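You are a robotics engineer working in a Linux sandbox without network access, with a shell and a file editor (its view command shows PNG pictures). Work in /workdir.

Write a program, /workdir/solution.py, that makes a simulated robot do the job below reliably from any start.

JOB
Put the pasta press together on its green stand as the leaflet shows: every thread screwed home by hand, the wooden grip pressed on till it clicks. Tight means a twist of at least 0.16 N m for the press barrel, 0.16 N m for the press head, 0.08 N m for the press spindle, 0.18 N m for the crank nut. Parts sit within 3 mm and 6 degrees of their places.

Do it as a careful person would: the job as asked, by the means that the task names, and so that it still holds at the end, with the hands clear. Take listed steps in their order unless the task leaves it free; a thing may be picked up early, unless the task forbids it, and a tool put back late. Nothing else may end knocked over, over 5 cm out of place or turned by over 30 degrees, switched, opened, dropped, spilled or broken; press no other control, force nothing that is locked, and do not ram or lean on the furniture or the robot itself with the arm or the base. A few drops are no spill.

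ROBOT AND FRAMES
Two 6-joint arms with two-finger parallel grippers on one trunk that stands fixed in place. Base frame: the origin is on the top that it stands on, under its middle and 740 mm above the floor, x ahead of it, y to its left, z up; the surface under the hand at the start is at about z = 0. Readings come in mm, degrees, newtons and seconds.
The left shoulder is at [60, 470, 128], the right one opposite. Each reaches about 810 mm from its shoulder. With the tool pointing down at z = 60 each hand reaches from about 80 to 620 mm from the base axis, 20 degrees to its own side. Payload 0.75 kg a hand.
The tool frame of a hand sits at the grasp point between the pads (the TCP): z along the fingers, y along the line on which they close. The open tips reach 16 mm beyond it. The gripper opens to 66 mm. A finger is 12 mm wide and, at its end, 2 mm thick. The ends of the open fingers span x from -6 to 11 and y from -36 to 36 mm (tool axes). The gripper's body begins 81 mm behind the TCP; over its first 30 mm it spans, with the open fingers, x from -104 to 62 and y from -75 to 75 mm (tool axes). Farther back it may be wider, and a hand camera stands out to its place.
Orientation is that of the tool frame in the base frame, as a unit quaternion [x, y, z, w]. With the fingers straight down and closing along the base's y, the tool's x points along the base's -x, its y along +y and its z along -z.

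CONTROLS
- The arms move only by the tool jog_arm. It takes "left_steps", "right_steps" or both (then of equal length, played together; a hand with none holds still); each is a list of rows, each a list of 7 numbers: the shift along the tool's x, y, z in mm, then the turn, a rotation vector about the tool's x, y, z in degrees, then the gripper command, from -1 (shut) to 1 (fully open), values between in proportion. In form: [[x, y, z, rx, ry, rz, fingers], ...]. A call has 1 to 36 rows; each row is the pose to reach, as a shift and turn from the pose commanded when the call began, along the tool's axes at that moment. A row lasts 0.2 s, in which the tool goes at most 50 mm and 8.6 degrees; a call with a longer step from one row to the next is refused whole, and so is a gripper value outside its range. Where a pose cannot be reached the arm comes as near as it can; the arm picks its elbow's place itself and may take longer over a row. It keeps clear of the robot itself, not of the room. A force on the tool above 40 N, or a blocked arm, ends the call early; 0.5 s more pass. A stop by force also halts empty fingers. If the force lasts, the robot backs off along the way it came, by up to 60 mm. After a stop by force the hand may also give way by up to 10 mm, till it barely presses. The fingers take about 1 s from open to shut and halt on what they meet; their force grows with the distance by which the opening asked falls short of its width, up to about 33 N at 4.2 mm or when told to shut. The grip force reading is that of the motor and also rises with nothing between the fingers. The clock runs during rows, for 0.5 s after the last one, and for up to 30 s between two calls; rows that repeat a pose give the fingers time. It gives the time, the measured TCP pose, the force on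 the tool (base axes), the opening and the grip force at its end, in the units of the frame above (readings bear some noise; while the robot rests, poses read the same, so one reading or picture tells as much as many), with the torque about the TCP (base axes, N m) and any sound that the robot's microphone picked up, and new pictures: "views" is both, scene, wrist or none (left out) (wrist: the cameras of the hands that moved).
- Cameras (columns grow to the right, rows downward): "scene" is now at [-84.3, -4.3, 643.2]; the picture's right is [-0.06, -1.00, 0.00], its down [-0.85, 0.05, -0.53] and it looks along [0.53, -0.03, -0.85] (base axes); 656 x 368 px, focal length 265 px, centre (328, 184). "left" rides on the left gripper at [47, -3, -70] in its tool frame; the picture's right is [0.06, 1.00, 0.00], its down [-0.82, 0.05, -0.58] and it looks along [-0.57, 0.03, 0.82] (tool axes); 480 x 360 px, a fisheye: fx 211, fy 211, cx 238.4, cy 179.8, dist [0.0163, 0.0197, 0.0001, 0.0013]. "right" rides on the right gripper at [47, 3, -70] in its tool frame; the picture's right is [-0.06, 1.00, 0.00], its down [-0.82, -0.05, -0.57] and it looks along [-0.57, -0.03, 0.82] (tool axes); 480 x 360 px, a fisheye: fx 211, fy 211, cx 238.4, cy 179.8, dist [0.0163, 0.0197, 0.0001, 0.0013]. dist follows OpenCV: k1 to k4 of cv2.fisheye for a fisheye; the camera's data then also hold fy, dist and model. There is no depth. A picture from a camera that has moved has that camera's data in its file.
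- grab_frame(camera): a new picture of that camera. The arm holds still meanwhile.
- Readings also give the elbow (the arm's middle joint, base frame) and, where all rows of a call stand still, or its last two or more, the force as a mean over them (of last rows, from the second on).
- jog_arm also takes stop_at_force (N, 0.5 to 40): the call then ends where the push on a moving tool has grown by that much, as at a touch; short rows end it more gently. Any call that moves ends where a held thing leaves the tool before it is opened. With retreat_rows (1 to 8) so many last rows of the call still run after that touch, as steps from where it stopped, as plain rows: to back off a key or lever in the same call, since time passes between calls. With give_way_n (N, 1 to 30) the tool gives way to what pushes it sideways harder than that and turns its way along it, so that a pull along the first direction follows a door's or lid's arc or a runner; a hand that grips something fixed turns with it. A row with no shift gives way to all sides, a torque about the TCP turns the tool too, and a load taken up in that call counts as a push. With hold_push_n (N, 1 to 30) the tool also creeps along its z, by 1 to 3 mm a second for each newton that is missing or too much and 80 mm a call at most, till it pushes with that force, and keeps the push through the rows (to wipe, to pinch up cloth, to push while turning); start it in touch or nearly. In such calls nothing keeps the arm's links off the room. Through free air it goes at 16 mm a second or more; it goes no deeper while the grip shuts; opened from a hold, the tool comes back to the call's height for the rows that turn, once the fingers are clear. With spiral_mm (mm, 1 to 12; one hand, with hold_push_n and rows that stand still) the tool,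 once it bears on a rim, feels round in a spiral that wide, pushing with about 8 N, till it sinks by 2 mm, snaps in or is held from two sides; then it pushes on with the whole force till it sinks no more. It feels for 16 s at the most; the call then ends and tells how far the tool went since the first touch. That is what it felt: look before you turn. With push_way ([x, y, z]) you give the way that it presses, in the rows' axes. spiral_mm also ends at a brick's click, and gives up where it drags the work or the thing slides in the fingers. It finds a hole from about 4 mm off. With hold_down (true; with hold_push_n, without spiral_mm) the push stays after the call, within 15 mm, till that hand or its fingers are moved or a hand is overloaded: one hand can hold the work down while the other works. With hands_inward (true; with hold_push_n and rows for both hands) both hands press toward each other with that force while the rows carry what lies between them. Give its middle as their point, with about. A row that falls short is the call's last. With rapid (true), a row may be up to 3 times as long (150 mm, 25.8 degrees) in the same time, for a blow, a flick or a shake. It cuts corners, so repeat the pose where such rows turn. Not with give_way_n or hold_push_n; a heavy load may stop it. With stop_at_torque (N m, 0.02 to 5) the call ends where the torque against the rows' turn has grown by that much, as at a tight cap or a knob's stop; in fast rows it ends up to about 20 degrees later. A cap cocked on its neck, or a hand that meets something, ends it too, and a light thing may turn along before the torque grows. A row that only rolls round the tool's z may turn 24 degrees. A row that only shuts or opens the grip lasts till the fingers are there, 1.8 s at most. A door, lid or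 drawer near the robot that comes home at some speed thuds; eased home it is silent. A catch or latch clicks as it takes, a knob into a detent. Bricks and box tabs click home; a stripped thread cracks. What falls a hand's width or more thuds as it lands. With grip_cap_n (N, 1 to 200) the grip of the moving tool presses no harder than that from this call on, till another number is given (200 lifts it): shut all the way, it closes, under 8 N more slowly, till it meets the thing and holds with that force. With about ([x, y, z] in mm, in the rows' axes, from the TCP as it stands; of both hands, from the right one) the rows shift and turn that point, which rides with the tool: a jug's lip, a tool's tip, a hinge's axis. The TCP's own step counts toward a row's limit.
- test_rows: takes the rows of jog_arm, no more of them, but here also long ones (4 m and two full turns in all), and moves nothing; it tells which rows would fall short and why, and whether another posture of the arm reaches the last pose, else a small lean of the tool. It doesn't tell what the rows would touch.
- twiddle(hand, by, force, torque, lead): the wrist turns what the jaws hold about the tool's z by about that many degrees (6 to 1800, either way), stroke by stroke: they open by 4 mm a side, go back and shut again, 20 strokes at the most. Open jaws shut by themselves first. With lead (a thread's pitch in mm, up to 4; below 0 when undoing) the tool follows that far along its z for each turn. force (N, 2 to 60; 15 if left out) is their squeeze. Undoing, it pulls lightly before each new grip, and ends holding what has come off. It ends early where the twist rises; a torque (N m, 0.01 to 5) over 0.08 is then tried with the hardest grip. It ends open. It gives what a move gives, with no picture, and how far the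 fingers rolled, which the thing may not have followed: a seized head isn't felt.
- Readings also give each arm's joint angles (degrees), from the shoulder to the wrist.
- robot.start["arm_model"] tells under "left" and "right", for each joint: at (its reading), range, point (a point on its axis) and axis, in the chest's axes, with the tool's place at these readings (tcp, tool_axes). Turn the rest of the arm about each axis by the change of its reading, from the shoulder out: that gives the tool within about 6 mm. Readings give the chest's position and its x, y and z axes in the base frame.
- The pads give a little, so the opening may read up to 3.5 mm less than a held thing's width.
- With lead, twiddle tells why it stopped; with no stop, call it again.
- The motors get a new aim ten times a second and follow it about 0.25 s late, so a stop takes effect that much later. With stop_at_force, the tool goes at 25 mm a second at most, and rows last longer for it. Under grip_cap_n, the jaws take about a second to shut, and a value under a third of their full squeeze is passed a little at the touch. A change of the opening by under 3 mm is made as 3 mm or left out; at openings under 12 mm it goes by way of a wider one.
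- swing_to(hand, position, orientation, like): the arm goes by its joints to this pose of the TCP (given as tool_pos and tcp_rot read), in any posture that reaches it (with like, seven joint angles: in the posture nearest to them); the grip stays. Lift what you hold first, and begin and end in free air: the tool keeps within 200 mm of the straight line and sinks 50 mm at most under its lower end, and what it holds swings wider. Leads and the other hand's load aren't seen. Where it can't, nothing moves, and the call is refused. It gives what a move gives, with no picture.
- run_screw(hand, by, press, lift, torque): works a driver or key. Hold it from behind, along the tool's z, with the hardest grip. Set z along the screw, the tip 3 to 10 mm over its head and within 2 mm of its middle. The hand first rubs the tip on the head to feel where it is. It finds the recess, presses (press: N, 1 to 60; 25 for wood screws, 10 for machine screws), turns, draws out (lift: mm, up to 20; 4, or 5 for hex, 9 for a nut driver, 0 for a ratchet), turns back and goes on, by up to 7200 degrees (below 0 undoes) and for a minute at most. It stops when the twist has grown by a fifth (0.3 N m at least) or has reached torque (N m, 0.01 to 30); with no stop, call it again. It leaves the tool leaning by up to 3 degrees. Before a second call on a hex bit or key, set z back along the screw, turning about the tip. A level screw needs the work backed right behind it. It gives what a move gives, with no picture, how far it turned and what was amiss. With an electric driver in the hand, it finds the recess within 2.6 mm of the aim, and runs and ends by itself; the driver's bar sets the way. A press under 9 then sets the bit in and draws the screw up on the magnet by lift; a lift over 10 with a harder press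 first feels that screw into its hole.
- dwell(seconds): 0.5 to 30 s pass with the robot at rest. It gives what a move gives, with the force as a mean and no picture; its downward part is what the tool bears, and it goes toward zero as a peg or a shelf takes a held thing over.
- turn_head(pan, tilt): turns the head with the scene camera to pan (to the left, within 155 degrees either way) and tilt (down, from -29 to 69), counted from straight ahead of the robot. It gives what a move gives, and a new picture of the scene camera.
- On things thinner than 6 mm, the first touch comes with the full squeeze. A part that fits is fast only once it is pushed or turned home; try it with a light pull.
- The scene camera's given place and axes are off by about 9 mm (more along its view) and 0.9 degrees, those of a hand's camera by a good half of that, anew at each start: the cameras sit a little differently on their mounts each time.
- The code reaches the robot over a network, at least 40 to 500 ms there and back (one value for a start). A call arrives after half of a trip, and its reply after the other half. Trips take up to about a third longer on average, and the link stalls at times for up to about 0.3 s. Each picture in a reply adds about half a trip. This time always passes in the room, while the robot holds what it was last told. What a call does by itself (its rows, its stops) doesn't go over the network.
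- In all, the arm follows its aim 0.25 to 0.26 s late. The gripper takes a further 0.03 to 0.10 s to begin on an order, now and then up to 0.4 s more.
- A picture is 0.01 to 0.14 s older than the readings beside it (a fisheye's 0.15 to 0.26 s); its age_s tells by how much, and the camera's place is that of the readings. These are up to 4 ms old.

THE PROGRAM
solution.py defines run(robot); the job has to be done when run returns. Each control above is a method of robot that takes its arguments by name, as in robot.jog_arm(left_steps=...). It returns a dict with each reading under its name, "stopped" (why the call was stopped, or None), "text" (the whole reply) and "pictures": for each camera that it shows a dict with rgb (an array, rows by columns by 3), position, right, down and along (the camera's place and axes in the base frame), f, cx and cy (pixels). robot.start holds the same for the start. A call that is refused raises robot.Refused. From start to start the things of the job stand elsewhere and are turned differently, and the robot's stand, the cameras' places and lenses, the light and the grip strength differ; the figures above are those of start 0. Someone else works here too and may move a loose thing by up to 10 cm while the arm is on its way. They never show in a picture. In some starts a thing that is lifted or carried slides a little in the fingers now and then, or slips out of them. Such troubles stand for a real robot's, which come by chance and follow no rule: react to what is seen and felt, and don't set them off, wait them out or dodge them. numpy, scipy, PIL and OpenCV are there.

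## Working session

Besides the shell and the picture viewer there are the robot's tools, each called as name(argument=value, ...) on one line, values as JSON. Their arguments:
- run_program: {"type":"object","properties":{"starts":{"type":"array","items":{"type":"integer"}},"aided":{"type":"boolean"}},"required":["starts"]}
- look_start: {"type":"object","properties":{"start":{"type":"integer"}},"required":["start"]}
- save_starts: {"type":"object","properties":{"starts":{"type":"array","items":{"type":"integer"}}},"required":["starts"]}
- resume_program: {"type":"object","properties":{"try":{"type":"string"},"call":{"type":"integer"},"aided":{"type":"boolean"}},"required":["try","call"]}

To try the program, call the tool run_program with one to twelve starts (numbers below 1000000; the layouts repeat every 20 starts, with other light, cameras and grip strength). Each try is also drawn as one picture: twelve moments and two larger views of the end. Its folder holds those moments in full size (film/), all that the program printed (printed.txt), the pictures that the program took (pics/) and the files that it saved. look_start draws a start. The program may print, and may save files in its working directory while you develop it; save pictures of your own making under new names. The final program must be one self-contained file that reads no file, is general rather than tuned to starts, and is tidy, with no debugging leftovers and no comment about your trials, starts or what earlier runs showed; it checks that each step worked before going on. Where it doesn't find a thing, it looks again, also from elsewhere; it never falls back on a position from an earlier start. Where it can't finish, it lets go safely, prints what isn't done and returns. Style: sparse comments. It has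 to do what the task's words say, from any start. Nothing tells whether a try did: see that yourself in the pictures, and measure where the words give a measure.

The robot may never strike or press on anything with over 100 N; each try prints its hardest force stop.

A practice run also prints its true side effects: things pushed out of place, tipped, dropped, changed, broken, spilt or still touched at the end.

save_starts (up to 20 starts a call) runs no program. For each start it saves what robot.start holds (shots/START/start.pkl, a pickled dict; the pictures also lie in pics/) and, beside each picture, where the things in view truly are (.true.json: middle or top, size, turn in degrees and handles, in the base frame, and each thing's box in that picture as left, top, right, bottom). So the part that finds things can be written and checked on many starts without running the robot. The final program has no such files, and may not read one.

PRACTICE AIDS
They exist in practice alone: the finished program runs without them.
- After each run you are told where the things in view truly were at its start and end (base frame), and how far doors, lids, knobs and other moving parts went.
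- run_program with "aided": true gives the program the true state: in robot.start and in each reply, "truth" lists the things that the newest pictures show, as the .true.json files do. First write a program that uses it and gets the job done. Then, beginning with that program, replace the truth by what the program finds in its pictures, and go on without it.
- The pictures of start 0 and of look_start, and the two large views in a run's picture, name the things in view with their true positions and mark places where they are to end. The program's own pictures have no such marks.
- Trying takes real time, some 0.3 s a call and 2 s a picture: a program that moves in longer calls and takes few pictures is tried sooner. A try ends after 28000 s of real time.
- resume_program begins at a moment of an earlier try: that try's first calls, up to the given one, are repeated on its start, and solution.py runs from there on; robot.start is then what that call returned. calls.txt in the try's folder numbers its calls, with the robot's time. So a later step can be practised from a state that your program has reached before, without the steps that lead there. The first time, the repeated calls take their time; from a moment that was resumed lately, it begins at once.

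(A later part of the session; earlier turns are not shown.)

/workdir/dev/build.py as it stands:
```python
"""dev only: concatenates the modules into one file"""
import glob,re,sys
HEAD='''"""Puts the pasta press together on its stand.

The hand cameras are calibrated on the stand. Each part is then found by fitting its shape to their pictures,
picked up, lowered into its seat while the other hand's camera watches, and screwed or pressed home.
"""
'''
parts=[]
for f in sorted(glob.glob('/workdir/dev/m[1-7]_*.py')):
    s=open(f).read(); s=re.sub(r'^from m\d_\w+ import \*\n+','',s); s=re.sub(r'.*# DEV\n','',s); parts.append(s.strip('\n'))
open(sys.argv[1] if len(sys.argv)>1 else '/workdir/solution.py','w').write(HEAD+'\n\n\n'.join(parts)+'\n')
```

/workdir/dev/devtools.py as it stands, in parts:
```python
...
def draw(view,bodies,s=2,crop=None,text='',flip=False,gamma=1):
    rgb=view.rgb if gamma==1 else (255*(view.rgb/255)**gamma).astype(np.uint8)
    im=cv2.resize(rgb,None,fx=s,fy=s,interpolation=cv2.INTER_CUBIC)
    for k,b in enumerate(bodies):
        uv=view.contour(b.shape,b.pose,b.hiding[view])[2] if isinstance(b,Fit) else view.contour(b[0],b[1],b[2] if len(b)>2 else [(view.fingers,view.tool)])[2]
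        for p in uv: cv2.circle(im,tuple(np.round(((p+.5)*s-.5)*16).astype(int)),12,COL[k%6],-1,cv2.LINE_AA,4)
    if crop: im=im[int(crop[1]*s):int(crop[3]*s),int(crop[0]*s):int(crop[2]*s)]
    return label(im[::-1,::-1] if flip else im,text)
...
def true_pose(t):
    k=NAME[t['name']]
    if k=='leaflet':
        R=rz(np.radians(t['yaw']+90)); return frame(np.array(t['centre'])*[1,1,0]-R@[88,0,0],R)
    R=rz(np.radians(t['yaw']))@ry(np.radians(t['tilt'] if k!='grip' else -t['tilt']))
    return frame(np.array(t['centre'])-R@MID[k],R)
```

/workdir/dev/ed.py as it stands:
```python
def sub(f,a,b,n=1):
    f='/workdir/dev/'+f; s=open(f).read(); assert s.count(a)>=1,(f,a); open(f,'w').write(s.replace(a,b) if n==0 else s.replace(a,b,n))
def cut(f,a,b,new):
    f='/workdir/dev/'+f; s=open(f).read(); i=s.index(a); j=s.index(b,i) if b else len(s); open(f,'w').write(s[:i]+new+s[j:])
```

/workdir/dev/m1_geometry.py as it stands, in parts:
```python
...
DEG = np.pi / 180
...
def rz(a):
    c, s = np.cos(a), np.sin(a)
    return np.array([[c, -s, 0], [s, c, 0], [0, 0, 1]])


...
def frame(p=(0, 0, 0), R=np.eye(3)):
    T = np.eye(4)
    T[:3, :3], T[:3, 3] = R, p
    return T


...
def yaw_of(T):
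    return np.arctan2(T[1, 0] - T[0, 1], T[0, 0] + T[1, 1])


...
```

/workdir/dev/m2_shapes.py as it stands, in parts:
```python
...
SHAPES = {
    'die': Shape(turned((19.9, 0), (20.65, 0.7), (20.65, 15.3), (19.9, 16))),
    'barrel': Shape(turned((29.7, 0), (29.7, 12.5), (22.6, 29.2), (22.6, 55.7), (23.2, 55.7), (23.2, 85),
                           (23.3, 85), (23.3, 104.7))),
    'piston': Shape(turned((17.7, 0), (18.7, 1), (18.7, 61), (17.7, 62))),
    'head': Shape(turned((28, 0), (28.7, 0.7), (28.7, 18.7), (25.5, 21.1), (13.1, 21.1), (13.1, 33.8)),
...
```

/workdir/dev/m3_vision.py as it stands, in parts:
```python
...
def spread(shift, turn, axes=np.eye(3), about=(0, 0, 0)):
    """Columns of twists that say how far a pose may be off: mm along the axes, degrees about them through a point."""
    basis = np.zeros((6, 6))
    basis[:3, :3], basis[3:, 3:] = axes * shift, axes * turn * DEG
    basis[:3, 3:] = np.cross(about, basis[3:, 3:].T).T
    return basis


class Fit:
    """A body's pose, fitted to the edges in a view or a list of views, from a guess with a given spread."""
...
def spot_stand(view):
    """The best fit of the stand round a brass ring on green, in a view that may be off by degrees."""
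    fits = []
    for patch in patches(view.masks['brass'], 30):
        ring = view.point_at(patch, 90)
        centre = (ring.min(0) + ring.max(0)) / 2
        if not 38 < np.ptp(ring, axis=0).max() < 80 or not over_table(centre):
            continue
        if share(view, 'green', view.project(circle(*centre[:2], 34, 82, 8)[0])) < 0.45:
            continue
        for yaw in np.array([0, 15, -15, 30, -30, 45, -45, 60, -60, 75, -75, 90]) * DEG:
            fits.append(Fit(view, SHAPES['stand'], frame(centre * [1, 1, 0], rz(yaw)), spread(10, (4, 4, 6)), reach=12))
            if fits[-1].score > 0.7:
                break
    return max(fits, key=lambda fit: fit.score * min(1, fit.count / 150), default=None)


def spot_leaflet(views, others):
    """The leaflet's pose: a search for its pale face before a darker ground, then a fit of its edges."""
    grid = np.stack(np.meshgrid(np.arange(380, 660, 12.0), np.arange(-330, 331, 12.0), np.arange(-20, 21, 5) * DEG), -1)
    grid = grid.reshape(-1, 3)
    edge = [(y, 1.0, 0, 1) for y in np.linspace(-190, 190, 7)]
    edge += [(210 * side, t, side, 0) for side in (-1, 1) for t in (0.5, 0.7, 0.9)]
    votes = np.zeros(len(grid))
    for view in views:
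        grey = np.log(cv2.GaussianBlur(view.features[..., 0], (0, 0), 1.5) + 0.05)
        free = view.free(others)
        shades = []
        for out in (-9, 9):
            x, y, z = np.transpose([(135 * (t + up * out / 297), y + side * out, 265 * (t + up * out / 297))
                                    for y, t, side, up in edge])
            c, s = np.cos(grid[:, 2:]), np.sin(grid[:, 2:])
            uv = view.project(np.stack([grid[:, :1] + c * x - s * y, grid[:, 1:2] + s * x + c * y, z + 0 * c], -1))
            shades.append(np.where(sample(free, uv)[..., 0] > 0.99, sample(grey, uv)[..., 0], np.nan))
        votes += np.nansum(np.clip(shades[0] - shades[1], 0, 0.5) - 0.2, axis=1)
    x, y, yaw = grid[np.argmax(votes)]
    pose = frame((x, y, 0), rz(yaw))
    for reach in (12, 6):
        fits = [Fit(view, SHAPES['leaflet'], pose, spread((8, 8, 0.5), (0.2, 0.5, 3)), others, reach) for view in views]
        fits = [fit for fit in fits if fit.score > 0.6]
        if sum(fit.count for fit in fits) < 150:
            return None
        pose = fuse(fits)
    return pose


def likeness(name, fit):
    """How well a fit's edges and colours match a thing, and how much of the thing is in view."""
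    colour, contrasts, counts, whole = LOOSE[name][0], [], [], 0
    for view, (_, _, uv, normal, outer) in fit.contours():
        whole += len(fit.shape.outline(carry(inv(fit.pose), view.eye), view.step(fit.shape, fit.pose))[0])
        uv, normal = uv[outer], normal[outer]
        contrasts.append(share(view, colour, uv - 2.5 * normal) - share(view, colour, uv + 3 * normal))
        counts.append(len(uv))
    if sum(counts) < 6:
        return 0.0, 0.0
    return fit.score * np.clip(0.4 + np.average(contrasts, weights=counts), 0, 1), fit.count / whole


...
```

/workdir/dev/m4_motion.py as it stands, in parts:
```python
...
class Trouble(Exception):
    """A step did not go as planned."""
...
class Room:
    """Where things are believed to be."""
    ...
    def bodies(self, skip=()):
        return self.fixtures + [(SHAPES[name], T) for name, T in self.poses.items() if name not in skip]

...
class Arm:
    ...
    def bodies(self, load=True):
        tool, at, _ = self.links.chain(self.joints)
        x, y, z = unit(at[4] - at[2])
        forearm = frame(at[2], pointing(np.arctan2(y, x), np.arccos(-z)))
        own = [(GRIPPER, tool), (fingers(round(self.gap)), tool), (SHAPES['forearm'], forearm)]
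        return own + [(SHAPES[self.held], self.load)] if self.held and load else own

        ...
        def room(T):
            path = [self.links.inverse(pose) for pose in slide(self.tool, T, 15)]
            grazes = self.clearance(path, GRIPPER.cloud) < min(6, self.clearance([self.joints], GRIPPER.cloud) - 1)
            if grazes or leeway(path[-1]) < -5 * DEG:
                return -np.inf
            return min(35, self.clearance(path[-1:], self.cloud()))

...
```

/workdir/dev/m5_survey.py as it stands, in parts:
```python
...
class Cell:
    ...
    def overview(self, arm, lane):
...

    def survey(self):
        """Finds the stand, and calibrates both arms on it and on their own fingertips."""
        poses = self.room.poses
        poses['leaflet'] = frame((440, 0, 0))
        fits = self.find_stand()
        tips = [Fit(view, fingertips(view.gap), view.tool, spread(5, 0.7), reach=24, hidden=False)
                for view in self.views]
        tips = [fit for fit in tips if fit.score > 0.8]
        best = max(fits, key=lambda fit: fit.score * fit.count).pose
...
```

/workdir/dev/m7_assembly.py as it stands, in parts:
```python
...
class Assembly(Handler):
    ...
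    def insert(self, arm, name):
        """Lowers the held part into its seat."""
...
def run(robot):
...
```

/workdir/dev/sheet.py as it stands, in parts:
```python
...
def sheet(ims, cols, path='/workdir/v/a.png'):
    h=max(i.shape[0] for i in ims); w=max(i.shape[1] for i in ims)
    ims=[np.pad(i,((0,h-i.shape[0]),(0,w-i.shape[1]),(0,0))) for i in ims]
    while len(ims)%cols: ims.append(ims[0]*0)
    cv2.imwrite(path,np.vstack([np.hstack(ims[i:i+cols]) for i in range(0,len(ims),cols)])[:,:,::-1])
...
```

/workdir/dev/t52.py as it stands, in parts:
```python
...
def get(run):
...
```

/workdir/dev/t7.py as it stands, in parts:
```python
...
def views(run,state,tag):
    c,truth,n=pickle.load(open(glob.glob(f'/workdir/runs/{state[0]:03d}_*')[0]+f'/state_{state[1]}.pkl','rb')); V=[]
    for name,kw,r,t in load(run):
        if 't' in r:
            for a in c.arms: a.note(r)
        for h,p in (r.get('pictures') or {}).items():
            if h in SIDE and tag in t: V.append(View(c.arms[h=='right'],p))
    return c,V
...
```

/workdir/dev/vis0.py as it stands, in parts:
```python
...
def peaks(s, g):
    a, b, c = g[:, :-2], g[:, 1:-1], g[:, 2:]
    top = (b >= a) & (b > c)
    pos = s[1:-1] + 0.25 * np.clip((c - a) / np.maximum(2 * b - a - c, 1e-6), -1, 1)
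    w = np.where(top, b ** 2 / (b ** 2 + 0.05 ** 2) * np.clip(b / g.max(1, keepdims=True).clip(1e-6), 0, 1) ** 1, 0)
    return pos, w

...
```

```bash
cd /workdir/dev; grep -n "leaflet" m*.py; cat > /tmp/e.py <<'EOF'
from ed import *
cut('m3_vision.py','    x, y, yaw = grid[np.argmax(votes)]','def likeness','''    fits = []
    for _ in range(6):
        x, y, yaw = best = grid[np.argmax(votes)]
        votes[(np.abs(grid - best) < [18, 18, 7 * DEG]).all(1)] = -np.inf
        pose, basis = frame((x, y, 0), rz(yaw)), spread((8, 8, 0.5), (0.2, 0.5, 3))
        for reach in (24, 6):
            fits.append(Fit(views, SHAPES['leaflet'], pose, basis, others, reach))
            pose = fits[-1].pose
    return max(fits, key=lambda fit: fit.score)


''')
EOF
cp m3_vision.py /tmp/m3_before.py; cp m5_survey.py /tmp/m5_before.py; PYTHONPATH=. python3 /tmp/e.py; cat > t53.py <<'EOF'
import sys,glob,time; sys.path.insert(0,'/workdir/dev')
from t52 import *
import m3_vision as m3
from multiprocessing import Pool
def one(run):
    try: c,truth,V=get(run)
    except Exception as e: return f'{run[14:]} ERR {e}'
    t=truth.get('pasta press leaflet'); TP=true_pose(t)
    others=M.Room().fixtures+[(SHAPES['stand'],c.room.poses['stand'])]
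    S=[]; old=Fit
    def F(*a,**k):
        f=old(*a,**k); S.append(f); return f
    m3.Fit=F; t0=time.time(); f=m3.spot_leaflet(V,others); m3.Fit=old
    err=lambda P:np.r_[P[:2,3]-TP[:2,3],(yaw_of(P)-yaw_of(TP))/DEG]
    wrong=[g.score for g in S if np.abs(g.pose[:2,3]-f.pose[:2,3]).max()>12]
    good=[i//2 for i,g in enumerate(S) if i%2 and np.abs(g.pose[:2,3]-f.pose[:2,3]).max()<4]
    return f'{run[14:]} n{len(V)} err {err(f.pose).round(1)} score {f.score:.2f} cnt {f.count} wrong {max(wrong,default=0):.2f} good {good} {time.time()-t0:.1f}s'
runs=[r[:-17] for r in sorted(glob.glob('/workdir/runs/*/state_survey.pkl')) if any(k in r for k in sys.argv[1:])]
with Pool(2) as p:
    for s in p.imap(one,runs): print(s,flush=True)
EOF
OMP_NUM_THREADS=1 python3 t53.py 071_ 045_start117 055_ 064_ 050_
```

```text
m2_shapes.py:187:    'leaflet': Shape([Hull([(x + dx, y, z) for x, z in ((0, 0), (135, 265)) for dx in (0, 3) for y in (-210, 210)])]),
m3_vision.py:226:def spot_leaflet(views, others):
m3_vision.py:227:    """The leaflet's pose: a search for its pale face before a darker ground, then a fit of its edges."""
m3_vision.py:247:        fits = [Fit(view, SHAPES['leaflet'], pose, spread((8, 8, 0.5), (0.2, 0.5, 3)), others, reach) for view in views]
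m5_survey.py:71:        poses['leaflet'] = frame((440, 0, 0))
m5_survey.py:99:        leaflet = spot_leaflet(self.views[:8], self.room.bodies(['leaflet']))
m5_survey.py:100:        if leaflet is not None:
m5_survey.py:101:            poses['leaflet'] = leaflet
m7_assembly.py:6:# In the leaflet's order. Heights of each part's foot: where it meets its seat, where it has surely gone in, where the
045_start117 n20 err [-0.5 -0.9 -0.1] score 0.80 cnt 2396 wrong 0.00 good [4] 4.0s
050_start140 n20 err [-0.1 -4.   0.1] score 0.91 cnt 2049 wrong 0.00 good [0, 1, 2, 3, 4, 5] 3.7s
050_start141 n20 err [-4.4  0.2  0.2] score 0.89 cnt 1877 wrong 0.00 good [0, 1, 2, 3, 4, 5] 3.7s
050_start142 n20 err [-2.  -0.7  0. ] score 0.82 cnt 2153 wrong 0.00 good [1, 3, 4] 4.0s
050_start143 n20 err [ 4.  -3.2  0.1] score 0.64 cnt 2556 wrong 0.00 good [0, 1, 2, 3, 4, 5] 4.2s
050_start144 n20 err [-7.9  1.1 -0. ] score 0.94 cnt 2136 wrong 0.00 good [0, 3, 4] 4.0s
050_start145 n20 err [-1.9 -9.3 -0.3] score 0.90 cnt 2115 wrong 0.00 good [0, 1, 2, 3, 4, 5] 3.8s
055_start152 n20 err [-4.3 -3.3 -0.3] score 0.86 cnt 1897 wrong 0.58 good [0, 1, 2, 3, 5] 3.5s
055_start153 n20 err [ 3.4 -2.9  0. ] score 0.93 cnt 2168 wrong 0.00 good [0, 1, 3, 4] 3.9s
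055_start154 n20 err [-10.4  -4.    0.3] score 0.89 cnt 1958 wrong 0.00 good [0, 1, 2, 3, 4, 5] 3.6s
055_start155 n20 err [-4.4  0.8  0. ] score 0.92 cnt 2083 wrong 0.00 good [0, 1, 2, 3, 5] 3.7s
055_start156 n20 err [-5.8  2.1 -0.2] score 0.94 cnt 1935 wrong 0.00 good [0, 1, 2, 3, 4, 5] 4.3s
055_start157 n20 err [-0.8 -0.   0.2] score 0.89 cnt 2439 wrong 0.00 good [5] 4.1s
055_start158 n20 err [-13.3   2.8   0.4] score 0.89 cnt 2092 wrong 0.00 good [2, 4, 5] 3.8s
055_start159 n20 err [-11.   -3.5   0.1] score 0.92 cnt 2310 wrong 0.00 good [0, 1, 2, 3, 4, 5] 4.2s
055_start160 n20 err [-0.6 -3.2  0.2] score 0.90 cnt 2131 wrong 0.00 good [0, 1, 2, 3, 4, 5] 4.0s
055_start161 n20 err [-2.5 -0.3  0.5] score 0.81 cnt 1915 wrong 0.00 good [0, 1, 2, 3, 4, 5] 3.5s
055_start162 n20 err [-6.2 -0.3  0. ] score 0.92 cnt 2166 wrong 0.00 good [0, 1, 2, 3, 4, 5] 3.9s
055_start163 n20 err [ 5.1 -3.5  0.4] score 0.64 cnt 2409 wrong 0.00 good [0, 1, 2, 3, 4, 5] 3.8s
064_start169 n20 err [-7.2 -3.5 -0.1] score 0.94 cnt 2170 wrong 0.00 good [0, 1, 2, 4, 5] 3.5s
064_start170 n20 err [-5.3 -6.1  0.2] score 0.96 cnt 2162 wrong 0.00 good [0, 1, 2, 3, 4, 5] 3.4s
064_start171 n20 err [-11.4  -0.5   0.1] score 0.94 cnt 2148 wrong 0.00 good [0, 1, 2, 3, 4] 3.3s
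064_start172 n20 err [-4.6 -2.1 -0.2] score 0.92 cnt 1948 wrong 0.00 good [0, 1, 3, 4, 5] 3.7s
064_start173 n20 err [ 2.  -2.2  0.4] score 0.91 cnt 2075 wrong 0.00 good [0, 1, 2, 3, 4, 5] 3.5s
064_start174 n20 err [-10.7  -4.6   0.2] score 0.87 cnt 1931 wrong 0.00 good [0, 1, 2, 3, 4, 5] 3.7s
064_start175 n20 err [-4.5  1.2  0.2] score 0.91 cnt 2122 wrong 0.00 good [0, 1, 2, 3, 4, 5] 3.9s
064_start176 n20 err [-5.6  1.8 -0.3] score 0.95 cnt 1880 wrong 0.00 good [0, 1, 2, 3, 4, 5] 3.7s
064_start177 n20 err [-1.5 -1.2 -0.1] score 0.85 cnt 2354 wrong 0.35 good [4] 4.0s
064_start178 n20 err [-11.   2.  -0.] score 0.93 cnt 2117 wrong 0.00 good [0, 1, 2, 3, 4, 5] 3.7s
064_start179 n20 err [-11.3  -3.3   0.1] score 0.95 cnt 2287 wrong 0.00 good [0, 1, 2, 3, 4, 5] 3.8s
064_start180 n20 err [-2.9 -3.7  0.2] score 0.92 cnt 2112 wrong 0.00 good [0, 1, 2, 3, 4, 5] 3.6s
071_start1012 n20 err [-5.9 -2.7 -0.3] score 0.88 cnt 1998 wrong 0.00 good [0, 1, 2, 3, 4, 5] 3.6s
```

```bash
cd /workdir/dev; cat > t54.py <<'EOF'
import sys,glob,time; sys.path.insert(0,'/workdir/dev')
from t52 import *
import m3_vision as m3
c,truth,V=get(glob.glob('/workdir/runs/'+sys.argv[1])[0])
print(truth['pasta press leaflet'])
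others=M.Room().fixtures+[(SHAPES['stand'],c.room.poses['stand'])]
f=m3.spot_leaflet(V,others); print(f.pose.round(3),f.score)
g=Fit(V,SHAPES['leaflet'],f.pose,spread((8,8,5),(1,5,3)),others,12); print(g.pose.round(3),g.score)
sheet([draw(V[i],[f],1.5,text=str(i),flip=True,gamma=.7) for i in (0,3,10,11)],2)
EOF
python3 t54.py 055_start163
```

```text
{'name': 'pasta press leaflet', 'centre': [580.0, -43.0, 133.0], 'size': [420.0, 193.0, 265.0], 'yaw': -90.0, 'tilt': 0, 'foot_top_z': [0.0, 265.0]}
[[  1.    -0.01   0.01 497.1 ]
 [  0.01   1.     0.01 -46.48]
 [ -0.01  -0.01   1.     1.6 ]
 [  0.     0.     0.     1.  ]] 0.643690772411694
[[  1.    -0.02   0.01 495.46]
 [  0.02   1.     0.01 -49.04]
 [ -0.01  -0.01   1.     2.81]
 [  0.     0.     0.     1.  ]] 0.6133876983846206
```

View /workdir/v/a.png

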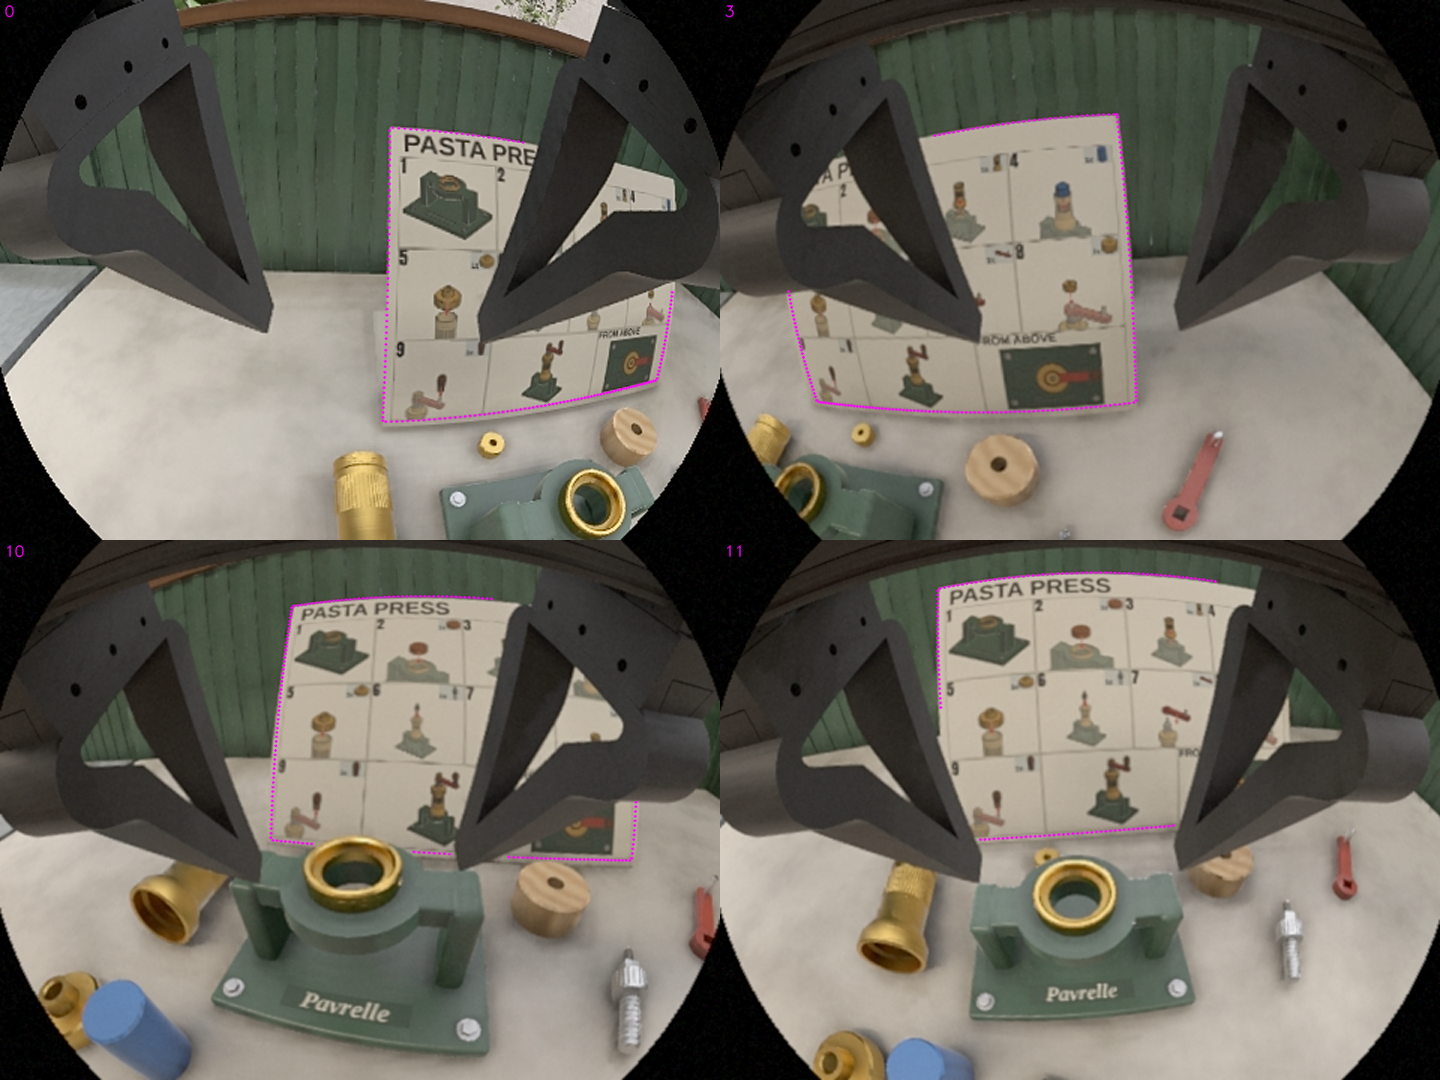

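```bash
cd /workdir/dev; cat > /tmp/e.py <<'EOF'
from ed import *
cut('m3_vision.py','def spot_leaflet','    grid = np.stack(np.meshgrid(np.arange(380','''def spot_leaflet(views, others):
    """The best fit of the leaflet's edges, from a search for its pale face before a darker ground."""
    def best_fit(guesses, reach):
        basis = spread((8, 8, 0.5), (0.2, 0.5, 3))
        return max((Fit(views, SHAPES['leaflet'], frame((x, y, 0), rz(yaw)), basis, others, reach)
                    for x, y, yaw in guesses), key=lambda fit: fit.score)

''')
cut('m3_vision.py','''    fits = []
    for _ in range(6):''','def likeness','''    peaks = []
    for _ in range(6):
        peaks.append(grid[np.argmax(votes)])
        votes[(np.abs(grid - peaks[-1]) < [18, 18, 7 * DEG]).all(1)] = -np.inf
    T = best_fit(peaks, 24).pose
    return best_fit([(*T[:2, 3] + by, yaw_of(T)) for by in product((-8, 0, 8), repeat=2)], 3)


''')
sub('m5_survey.py','''        poses['leaflet'] = frame((440, 0, 0))
''','''        poses['leaflet'] = frame((440, 0, 0))  # Keeps the hands off the table's far part until the leaflet is found.
''')
sub('m5_survey.py','''        leaflet = spot_leaflet(self.views[:8], self.room.bodies(['leaflet']))
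        if leaflet is not None:
            poses['leaflet'] = leaflet
''','''        poses['leaflet'] = self.find_leaflet()
''')
sub('m5_survey.py','''    def survey(self):''','''    def find_leaflet(self):
        for lane, least in ((None, 0.7), (90, 0.65), (310, 0.55)):
            for arm in self.arms if lane else ():
                self.overview(arm, lane)
            fit = spot_leaflet(self.views, self.room.bodies(['leaflet']))
            if fit.score > least and fit.count > 500:
                return frame(fit.pose[:3, 3] * [1, 1, 0], rz(yaw_of(fit.pose)))
        raise Trouble('the leaflet cannot be made out, so the hands could knock it')

    def survey(self):''')
EOF
PYTHONPATH=. python3 /tmp/e.py; head -12 m3_vision.py m1_geometry.py | grep import; sed -i 's/good=\[.*$/good=[i for i,g in enumerate(S[:6]) if np.abs(g.pose[:2,3]-f.pose[:2,3]).max()<12]/' t53.py; OMP_NUM_THREADS=1 python3 t53.py _start 2>&1 | cut -c1-120
```

```text
from m2_shapes import *
from collections import namedtuple
from contextlib import suppress
from functools import lru_cache
from itertools import product
from operator import itemgetter
import cv2
import numpy as np
from scipy.optimize import least_squares
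from scipy.spatial import ConvexHull
from scipy.spatial.transform import Rotation
013_start9 n20 err [-5.3 -2.5  0.3] score 0.83 cnt 2304 wrong 0.00 good [0, 1, 2, 3, 4, 5] 3.5s
035_start4 n20 err [-6.7  2.3  0.2] score 0.85 cnt 2283 wrong 0.00 good [0, 1, 2, 3, 4, 5] 3.6s
035_start9 n20 err [-4.9 -2.5  0.3] score 0.81 cnt 2252 wrong 0.00 good [0, 1, 2, 3, 4, 5] 3.8s
038_start100 n20 err [ 0.8 -3.1  0.2] score 0.83 cnt 2148 wrong 0.00 good [0, 1, 2, 3, 4, 5] 3.8s
038_start101 n20 err [-3.2  0.   0.3] score 0.83 cnt 1901 wrong 0.00 good [0, 1, 2, 3, 4, 5] 3.3s
038_start102 n20 err [-5.1 -0.6 -0.2] score 0.90 cnt 2225 wrong 0.00 good [0, 1, 2, 3, 4, 5] 3.6s
038_start103 n20 err [-3.9 -3.1 -0.1] score 0.87 cnt 2490 wrong 0.52 good [0, 1, 2, 3, 4, 5] 3.7s
038_start104 n20 err [-6.2  2.2  0. ] score 0.82 cnt 2242 wrong 0.00 good [0, 1, 2, 3, 4, 5] 3.7s
038_start105 n20 err [-1.1 -9.6  0. ] score 0.84 cnt 2069 wrong 0.00 good [0, 1, 2, 3, 4, 5] 3.3s
043_start106 n20 err [-2.9 -5.4 -0.1] score 0.84 cnt 2033 wrong 0.56 good [0, 1, 2, 3, 4, 5] 3.3s
043_start107 n20 err [-3.8 -3.4 -0.1] score 0.88 cnt 2105 wrong 0.00 good [0, 1, 2, 3, 4, 5] 3.5s
043_start108 n20 err [-4.  -3.   0.1] score 0.83 cnt 2036 wrong 0.00 good [0, 1, 2, 3, 4, 5] 3.5s
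043_start110 n20 err [-3.4 -6.6 -0.3] score 0.91 cnt 2141 wrong 0.00 good [0, 1, 2, 3, 4, 5] 3.7s
043_start111 n20 err [-10.5  -1.1   0.4] score 0.78 cnt 2173 wrong 0.00 good [0, 1, 2, 3, 4, 5] 3.6s
043_start112 n20 err [-3.3 -3.2 -0.2] score 0.86 cnt 2001 wrong 0.00 good [0, 1, 2, 3, 4, 5] 3.7s
045_start109 n20 err [-6.3 -3.2  0.3] score 0.85 cnt 2273 wrong 0.00 good [0, 1, 2, 3, 4, 5] 3.9s
045_start113 n20 err [ 4.5 -2.4  0.1] score 0.82 cnt 2194 wrong 0.00 good [0, 1, 2, 3, 4, 5] 3.7s
045_start114 n20 err [-7.6 -4.7  0.2] score 0.81 cnt 2004 wrong 0.00 good [0, 1, 2, 3, 4, 5] 3.6s
045_start115 n20 err [-5.2  1.3  0.2] score 0.93 cnt 2139 wrong 0.00 good [0, 1, 2, 3, 4, 5] 3.8s
045_start116 n20 err [-5.4  1.  -0.3] score 0.89 cnt 1840 wrong 0.56 good [0, 1, 2, 3, 4] 3.5s
045_start117 n20 err [ 0.1 -0.8 -0.2] score 0.76 cnt 2415 wrong 0.00 good [0, 1, 2, 3, 4, 5] 4.3s
045_start118 n20 err [-10.8   2.    0.3] score 0.86 cnt 2163 wrong 0.64 good [0, 1, 2, 3, 5] 4.0s
045_start119 n20 err [-11.4  -3.9   0. ] score 0.87 cnt 2326 wrong 0.00 good [0, 1, 2, 3, 4, 5] 3.9s
049_start122 n20 err [-2.1  0.3  0. ] score 0.83 cnt 2200 wrong 0.60 good [0, 1, 2, 3, 4, 5] 4.0s
049_start123 n20 err [-4.5 -3.3 -0.2] score 0.83 cnt 2533 wrong 0.63 good [0, 1, 2, 3, 4, 5] 4.2s
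049_start124 n20 err [-7.9  2.6  0.1] score 0.91 cnt 2121 wrong 0.00 good [0, 1, 2, 3, 4, 5] 3.7s
049_start125 n20 err [-0.  -9.1 -0.3] score 0.87 cnt 2101 wrong 0.00 good [0, 1, 2, 3, 4, 5] 3.4s
049_start126 n20 err [-3.1 -4.9 -0.5] score 0.84 cnt 2018 wrong 0.00 good [0, 1, 2, 3, 4, 5] 3.6s
049_start127 n20 err [-4.7 -2.9  0.3] score 0.90 cnt 2051 wrong 0.00 good [0, 1, 2, 3, 4, 5] 3.6s
049_start128 n20 err [-4.  -3.2 -0.2] score 0.88 cnt 2084 wrong 0.00 good [0, 1, 2, 3, 4, 5] 3.8s
049_start129 n20 err [-5.1 -3.6 -0. ] score 0.91 cnt 2230 wrong 0.48 good [0, 1, 2, 3, 4] 3.7s
049_start130 n20 err [-4.3 -7.3  0. ] score 0.91 cnt 2038 wrong 0.00 good [0, 1, 2, 3, 4, 5] 3.5s
049_start131 n20 err [-9.4 -0.5  0.3] score 0.91 cnt 2084 wrong 0.00 good [0, 1, 2, 3, 4, 5] 3.9s
049_start132 n20 err [-5.1 -3.2 -0.6] score 0.87 cnt 1919 wrong 0.39 good [0, 1, 2, 3, 4] 3.7s
049_start133 n20 err [ 4.1 -1.7  0.3] score 0.89 cnt 2083 wrong 0.67 good [0, 1, 2, 3, 4, 5] 3.6s
050_start140 n20 err [ 0.9 -3.9  0.1] score 0.87 cnt 2051 wrong 0.00 good [0, 1, 2, 3, 4, 5] 3.6s
050_start141 n20 err [-3.4  0.3  0.3] score 0.86 cnt 1879 wrong 0.00 good [0, 1, 2, 3, 4, 5] 3.6s
050_start142 n20 err [-2.4 -0.5 -0.1] score 0.87 cnt 2158 wrong 0.60 good [0, 1, 2, 3, 4, 5] 3.8s
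050_start143 n20 err [-4.  -2.4  0. ] score 0.92 cnt 2591 wrong 0.54 good [0, 1, 2, 3, 4, 5] 4.3s
050_start144 n20 err [-7.4  1.1 -0.1] score 0.93 cnt 2142 wrong 0.00 good [0, 1, 2, 3, 4, 5] 3.6s
050_start145 n20 err [-1.1 -9.4 -0.3] score 0.87 cnt 2120 wrong 0.00 good [0, 1, 2, 3, 4, 5] 3.8s
054_start146 n20 err [-2.8 -5.2 -0.4] score 0.87 cnt 2046 wrong 0.68 good [0, 1, 2, 3, 4, 5] 3.6s
054_start147 n20 err [-5.1 -2.6  0.4] score 0.88 cnt 2091 wrong 0.00 good [0, 1, 2, 3, 4, 5] 3.7s
054_start148 n20 err [-5.2 -2.3 -0.2] score 0.87 cnt 2121 wrong 0.00 good [0, 1, 2, 3, 4, 5] 3.7s
054_start149 n20 err [-4.7 -2.5  0.4] score 0.88 cnt 2144 wrong 0.00 good [0, 1, 2, 3, 4, 5] 3.7s
054_start150 n20 err [-1.3 -6.5 -0. ] score 0.86 cnt 2092 wrong 0.00 good [0, 1, 2, 3, 4, 5] 3.6s
054_start151 n20 err [-11.6  -0.9   0.1] score 0.92 cnt 2057 wrong 0.00 good [0, 1, 2, 3, 4, 5] 3.5s
055_start152 n20 err [-3.1 -3.2 -0.4] score 0.82 cnt 1902 wrong 0.51 good [0, 1, 2, 3, 5] 3.4s
055_start153 n20 err [ 4.2 -3.   0.1] score 0.91 cnt 2171 wrong 0.00 good [0, 1, 2, 3, 4, 5] 3.7s
055_start154 n20 err [-9.1 -4.1  0.2] score 0.84 cnt 1976 wrong 0.00 good [0, 1, 2, 3, 4, 5] 3.3s
055_start155 n20 err [-3.6  0.8 -0. ] score 0.89 cnt 2092 wrong 0.00 good [0, 1, 2, 3, 4, 5] 3.5s
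055_start156 n20 err [-4.7  2.  -0.2] score 0.92 cnt 1935 wrong 0.00 good [0, 1, 2, 3, 4, 5] 3.6s
055_start157 n20 err [-0.3 -0.1  0.2] score 0.87 cnt 2438 wrong 0.00 good [0, 1, 2, 3, 4, 5] 4.0s
055_start158 n20 err [-12.3   2.8   0.4] score 0.86 cnt 2097 wrong 0.00 good [0, 1, 2, 3, 4, 5] 3.6s
055_start159 n20 err [-10.4  -3.6   0.1] score 0.90 cnt 2317 wrong 0.00 good [0, 1, 2, 3, 4, 5] 3.8s
055_start160 n20 err [ 0.5 -3.1  0.2] score 0.86 cnt 2134 wrong 0.00 good [0, 1, 2, 3, 4, 5] 3.4s
055_start161 n20 err [-1.2 -0.2  0.5] score 0.77 cnt 1921 wrong 0.00 good [0, 1, 2, 3, 4, 5] 3.3s
055_start162 n20 err [-5.4 -0.2 -0. ] score 0.90 cnt 2170 wrong 0.00 good [0, 1, 2, 3, 4, 5] 3.7s
055_start163 n20 err [-4. -2.  0.] score 0.84 cnt 2447 wrong 0.54 good [0, 1, 2, 3, 4, 5] 4.0s
056_start164 n20 err [-7.2  1.2 -0. ] score 0.91 cnt 2020 wrong 0.00 good [0, 1, 2, 3, 4, 5] 3.6s
056_start165 n20 err [-2.9 -9.  -0.2] score 0.91 cnt 2027 wrong 0.00 good [0, 1, 2, 3, 4, 5] 3.7s
056_start166 n20 err [-2.6 -5.2 -0.2] score 0.85 cnt 2055 wrong 0.00 good [0, 1, 2, 3, 4, 5] 3.7s
056_start167 n20 err [-3.6 -3.1  0.3] score 0.88 cnt 2117 wrong 0.00 good [0, 1, 2, 3, 4, 5] 3.7s
056_start168 n20 err [-3.  -2.7  0.2] score 0.87 cnt 2141 wrong 0.65 good [0, 1, 2, 3, 4, 5] 3.6s
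064_start169 n20 err [-6.4 -3.4 -0.1] score 0.92 cnt 2175 wrong 0.00 good [0, 1, 2, 3, 4, 5] 3.5s
064_start170 n20 err [-4.4 -6.   0.1] score 0.93 cnt 2166 wrong 0.00 good [0, 1, 2, 3, 4, 5] 3.6s
064_start171 n20 err [-10.7  -0.6   0.1] score 0.91 cnt 2155 wrong 0.00 good [0, 1, 2, 3, 4, 5] 3.6s
064_start172 n20 err [-3.5 -2.  -0.2] score 0.89 cnt 1955 wrong 0.00 good [0, 1, 2, 3, 4, 5] 3.5s
064_start173 n20 err [ 3.3 -2.4  0.3] score 0.88 cnt 2075 wrong 0.00 good [0, 1, 2, 3, 4, 5] 3.5s
064_start174 n20 err [-9.7 -4.6  0.2] score 0.82 cnt 1934 wrong 0.00 good [0, 1, 2, 3, 4, 5] 3.4s
064_start175 n20 err [-3.9  1.2  0.1] score 0.89 cnt 2135 wrong 0.00 good [0, 1, 2, 3, 4, 5] 3.4s
064_start176 n20 err [-4.7  1.7 -0.2] score 0.93 cnt 1882 wrong 0.00 good [0, 1, 2, 3, 4, 5] 3.3s
064_start177 n20 err [-1.  -1.2 -0.1] score 0.82 cnt 2361 wrong 0.35 good [0, 1, 2, 3, 4] 3.7s
064_start178 n20 err [-10.1   2.1   0. ] score 0.91 cnt 2119 wrong 0.00 good [0, 1, 2, 3, 4, 5] 3.5s
064_start179 n20 err [-10.8  -3.3   0.1] score 0.93 cnt 2284 wrong 0.00 good [0, 1, 2, 3, 4, 5] 3.6s
064_start180 n20 err [-2.  -3.6  0.2] score 0.90 cnt 2116 wrong 0.00 good [0, 1, 2, 3, 4, 5] 3.3s
071_start1012 n20 err [-5.  -2.6 -0.3] score 0.85 cnt 2010 wrong 0.00 good [0, 1, 2, 3, 4, 5] 3.3s
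```

```bash
cd /workdir; cat > /tmp/sh2.py <<'EOF'
import sys,glob
from PIL import Image, ImageDraw
run,lo,hi=sys.argv[1],int(sys.argv[2]),int(sys.argv[3])
fs=[f for f in sorted(glob.glob(f'/workdir/runs/{run}/pics/*.png')) if lo<=int(f.split('/')[-1][:3])<=hi]
W,H,n=288,216,5
S=Image.new('RGB',(W*n,H*((len(fs)+n-1)//n)))
for i,f in enumerate(fs):
    im=Image.open(f).convert('RGB').rotate(180).resize((W,H),Image.LANCZOS)
    ImageDraw.Draw(im).text((3,3),f.split('/')[-1][:-4],fill=(255,255,0)); S.paste(im,(i%n*W,i//n*H))
S.save('/workdir/v/a.png'); print(len(fs))
EOF
grep -v "jog_arm\|grab_frame" runs/070_start1016/calls.txt; ls runs/070_start1016/pics | grep png | tail -62 | tr '\n' ' '; python3 /tmp/sh2.py 070_start1016 440 580
```

```text
224_right.png 226_left.png 284_right.png 285_right.png 286_right.png 291_right.png 292_right.png 293_left.png 294_left.png 296_right.png 297_left.png 303_right.png 304_left.png 306_right.png 308_left.png 310_right.png 386_right.png 387_right.png 389_right.png 390_right.png 391_right.png 394_left.png 395_left.png 399_left.png 400_left.png 401_right.png 403_right.png 406_left.png 407_right.png 417_left.png 418_right.png 420_left.png 428_left.png 430_right.png 432_right.png 442_right.png 443_right.png 444_left.png 445_left.png 447_right.png 448_left.png 456_right.png 457_left.png 459_right.png 552_right.png 571_right.png 572_right.png 573_right.png 574_right.png 579_right.png 580_right.png 581_left.png 582_left.png 584_right.png 585_left.png 594_right.png 595_left.png 597_right.png 598_left.png 602_right.png 611_right.png 612_right.png 16
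```

View /workdir/v/a.png

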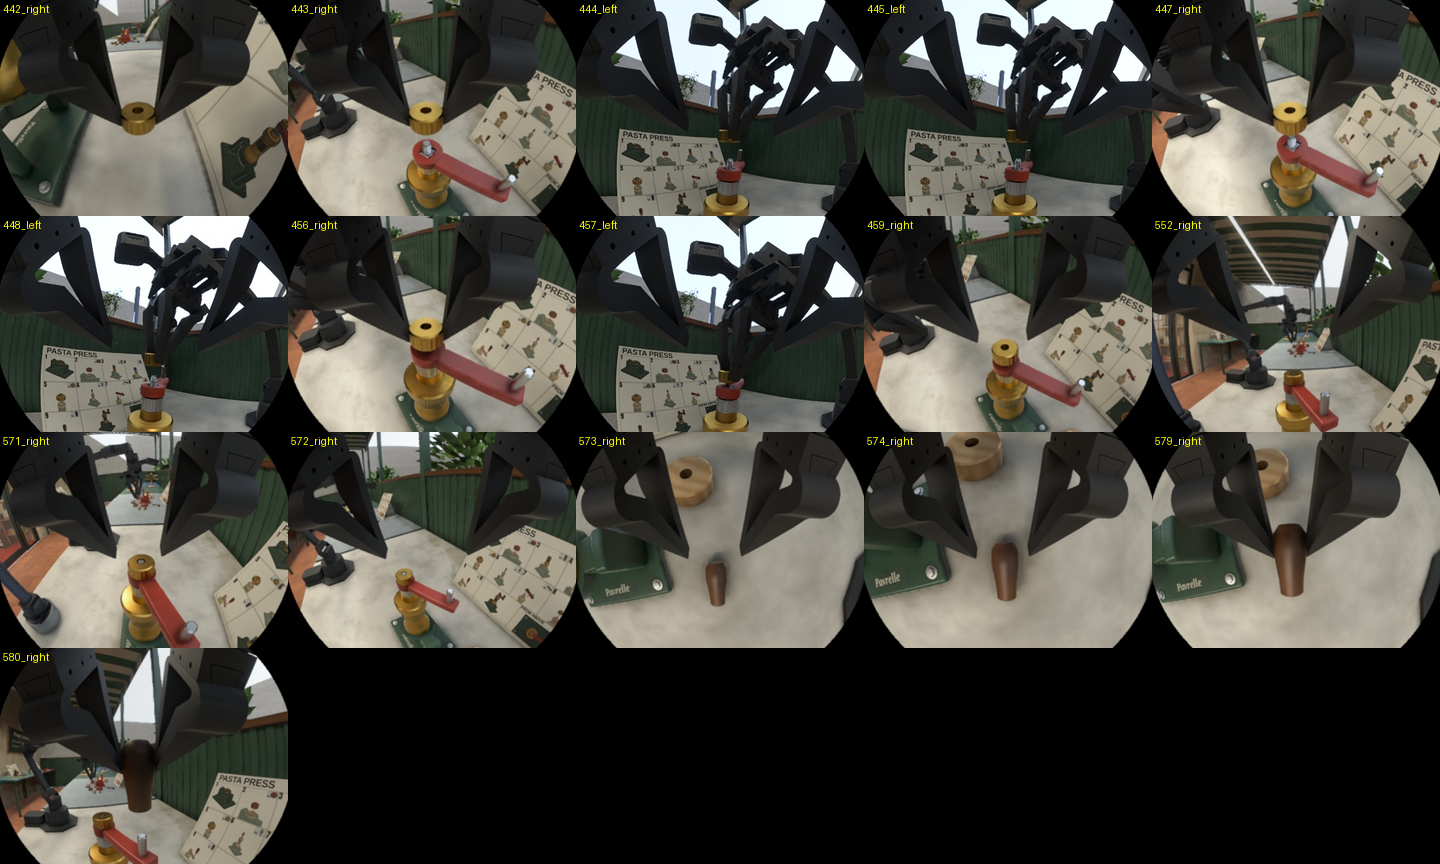

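```bash
cd /workdir; python3 dev/build.py; diff dev/old/solution_070.py solution.py; awk 'length>120' solution.py; cp solution.py dev/old/solution_072.py; mkdir -p dev/old/i; cp dev/m[1-7]_*.py dev/old/i/
```

```text
575c575,580
<     """The leaflet's pose: a search for its pale face before a darker ground, then a fit of its edges."""
---
>     """The best fit of the leaflet's edges, from a search for its pale face before a darker ground."""
>     def best_fit(guesses, reach):
>         basis = spread((8, 8, 0.5), (0.2, 0.5, 3))
>         return max((Fit(views, SHAPES['leaflet'], frame((x, y, 0), rz(yaw)), basis, others, reach)
>                     for x, y, yaw in guesses), key=lambda fit: fit.score)
> 
592,600c597,602
<     x, y, yaw = grid[np.argmax(votes)]
<     pose = frame((x, y, 0), rz(yaw))
<     for reach in (12, 6):
<         fits = [Fit(view, SHAPES['leaflet'], pose, spread((8, 8, 0.5), (0.2, 0.5, 3)), others, reach) for view in views]
<         fits = [fit for fit in fits if fit.score > 0.6]
<         if sum(fit.count for fit in fits) < 150:
<             return None
<         pose = fuse(fits)
<     return pose
---
>     peaks = []
>     for _ in range(6):
>         peaks.append(grid[np.argmax(votes)])
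>         votes[(np.abs(grid - peaks[-1]) < [18, 18, 7 * DEG]).all(1)] = -np.inf
>     T = best_fit(peaks, 24).pose
>     return best_fit([(*T[:2, 3] + by, yaw_of(T)) for by in product((-8, 0, 8), repeat=2)], 3)
1143a1146,1154
>     def find_leaflet(self):
>         for lane, least in ((None, 0.7), (90, 0.65), (310, 0.55)):
>             for arm in self.arms if lane else ():
>                 self.overview(arm, lane)
>             fit = spot_leaflet(self.views, self.room.bodies(['leaflet']))
>             if fit.score > least and fit.count > 500:
>                 return frame(fit.pose[:3, 3] * [1, 1, 0], rz(yaw_of(fit.pose)))
>         raise Trouble('the leaflet cannot be made out, so the hands could knock it')
> 
1147c1158
<         poses['leaflet'] = frame((440, 0, 0))
---
>         poses['leaflet'] = frame((440, 0, 0))  # Keeps the hands off the table's far part until the leaflet is found.
1175,1177c1186
<         leaflet = spot_leaflet(self.views[:8], self.room.bodies(['leaflet']))
<         if leaflet is not None:
<             poses['leaflet'] = leaflet
---
>         poses['leaflet'] = self.find_leaflet()
```

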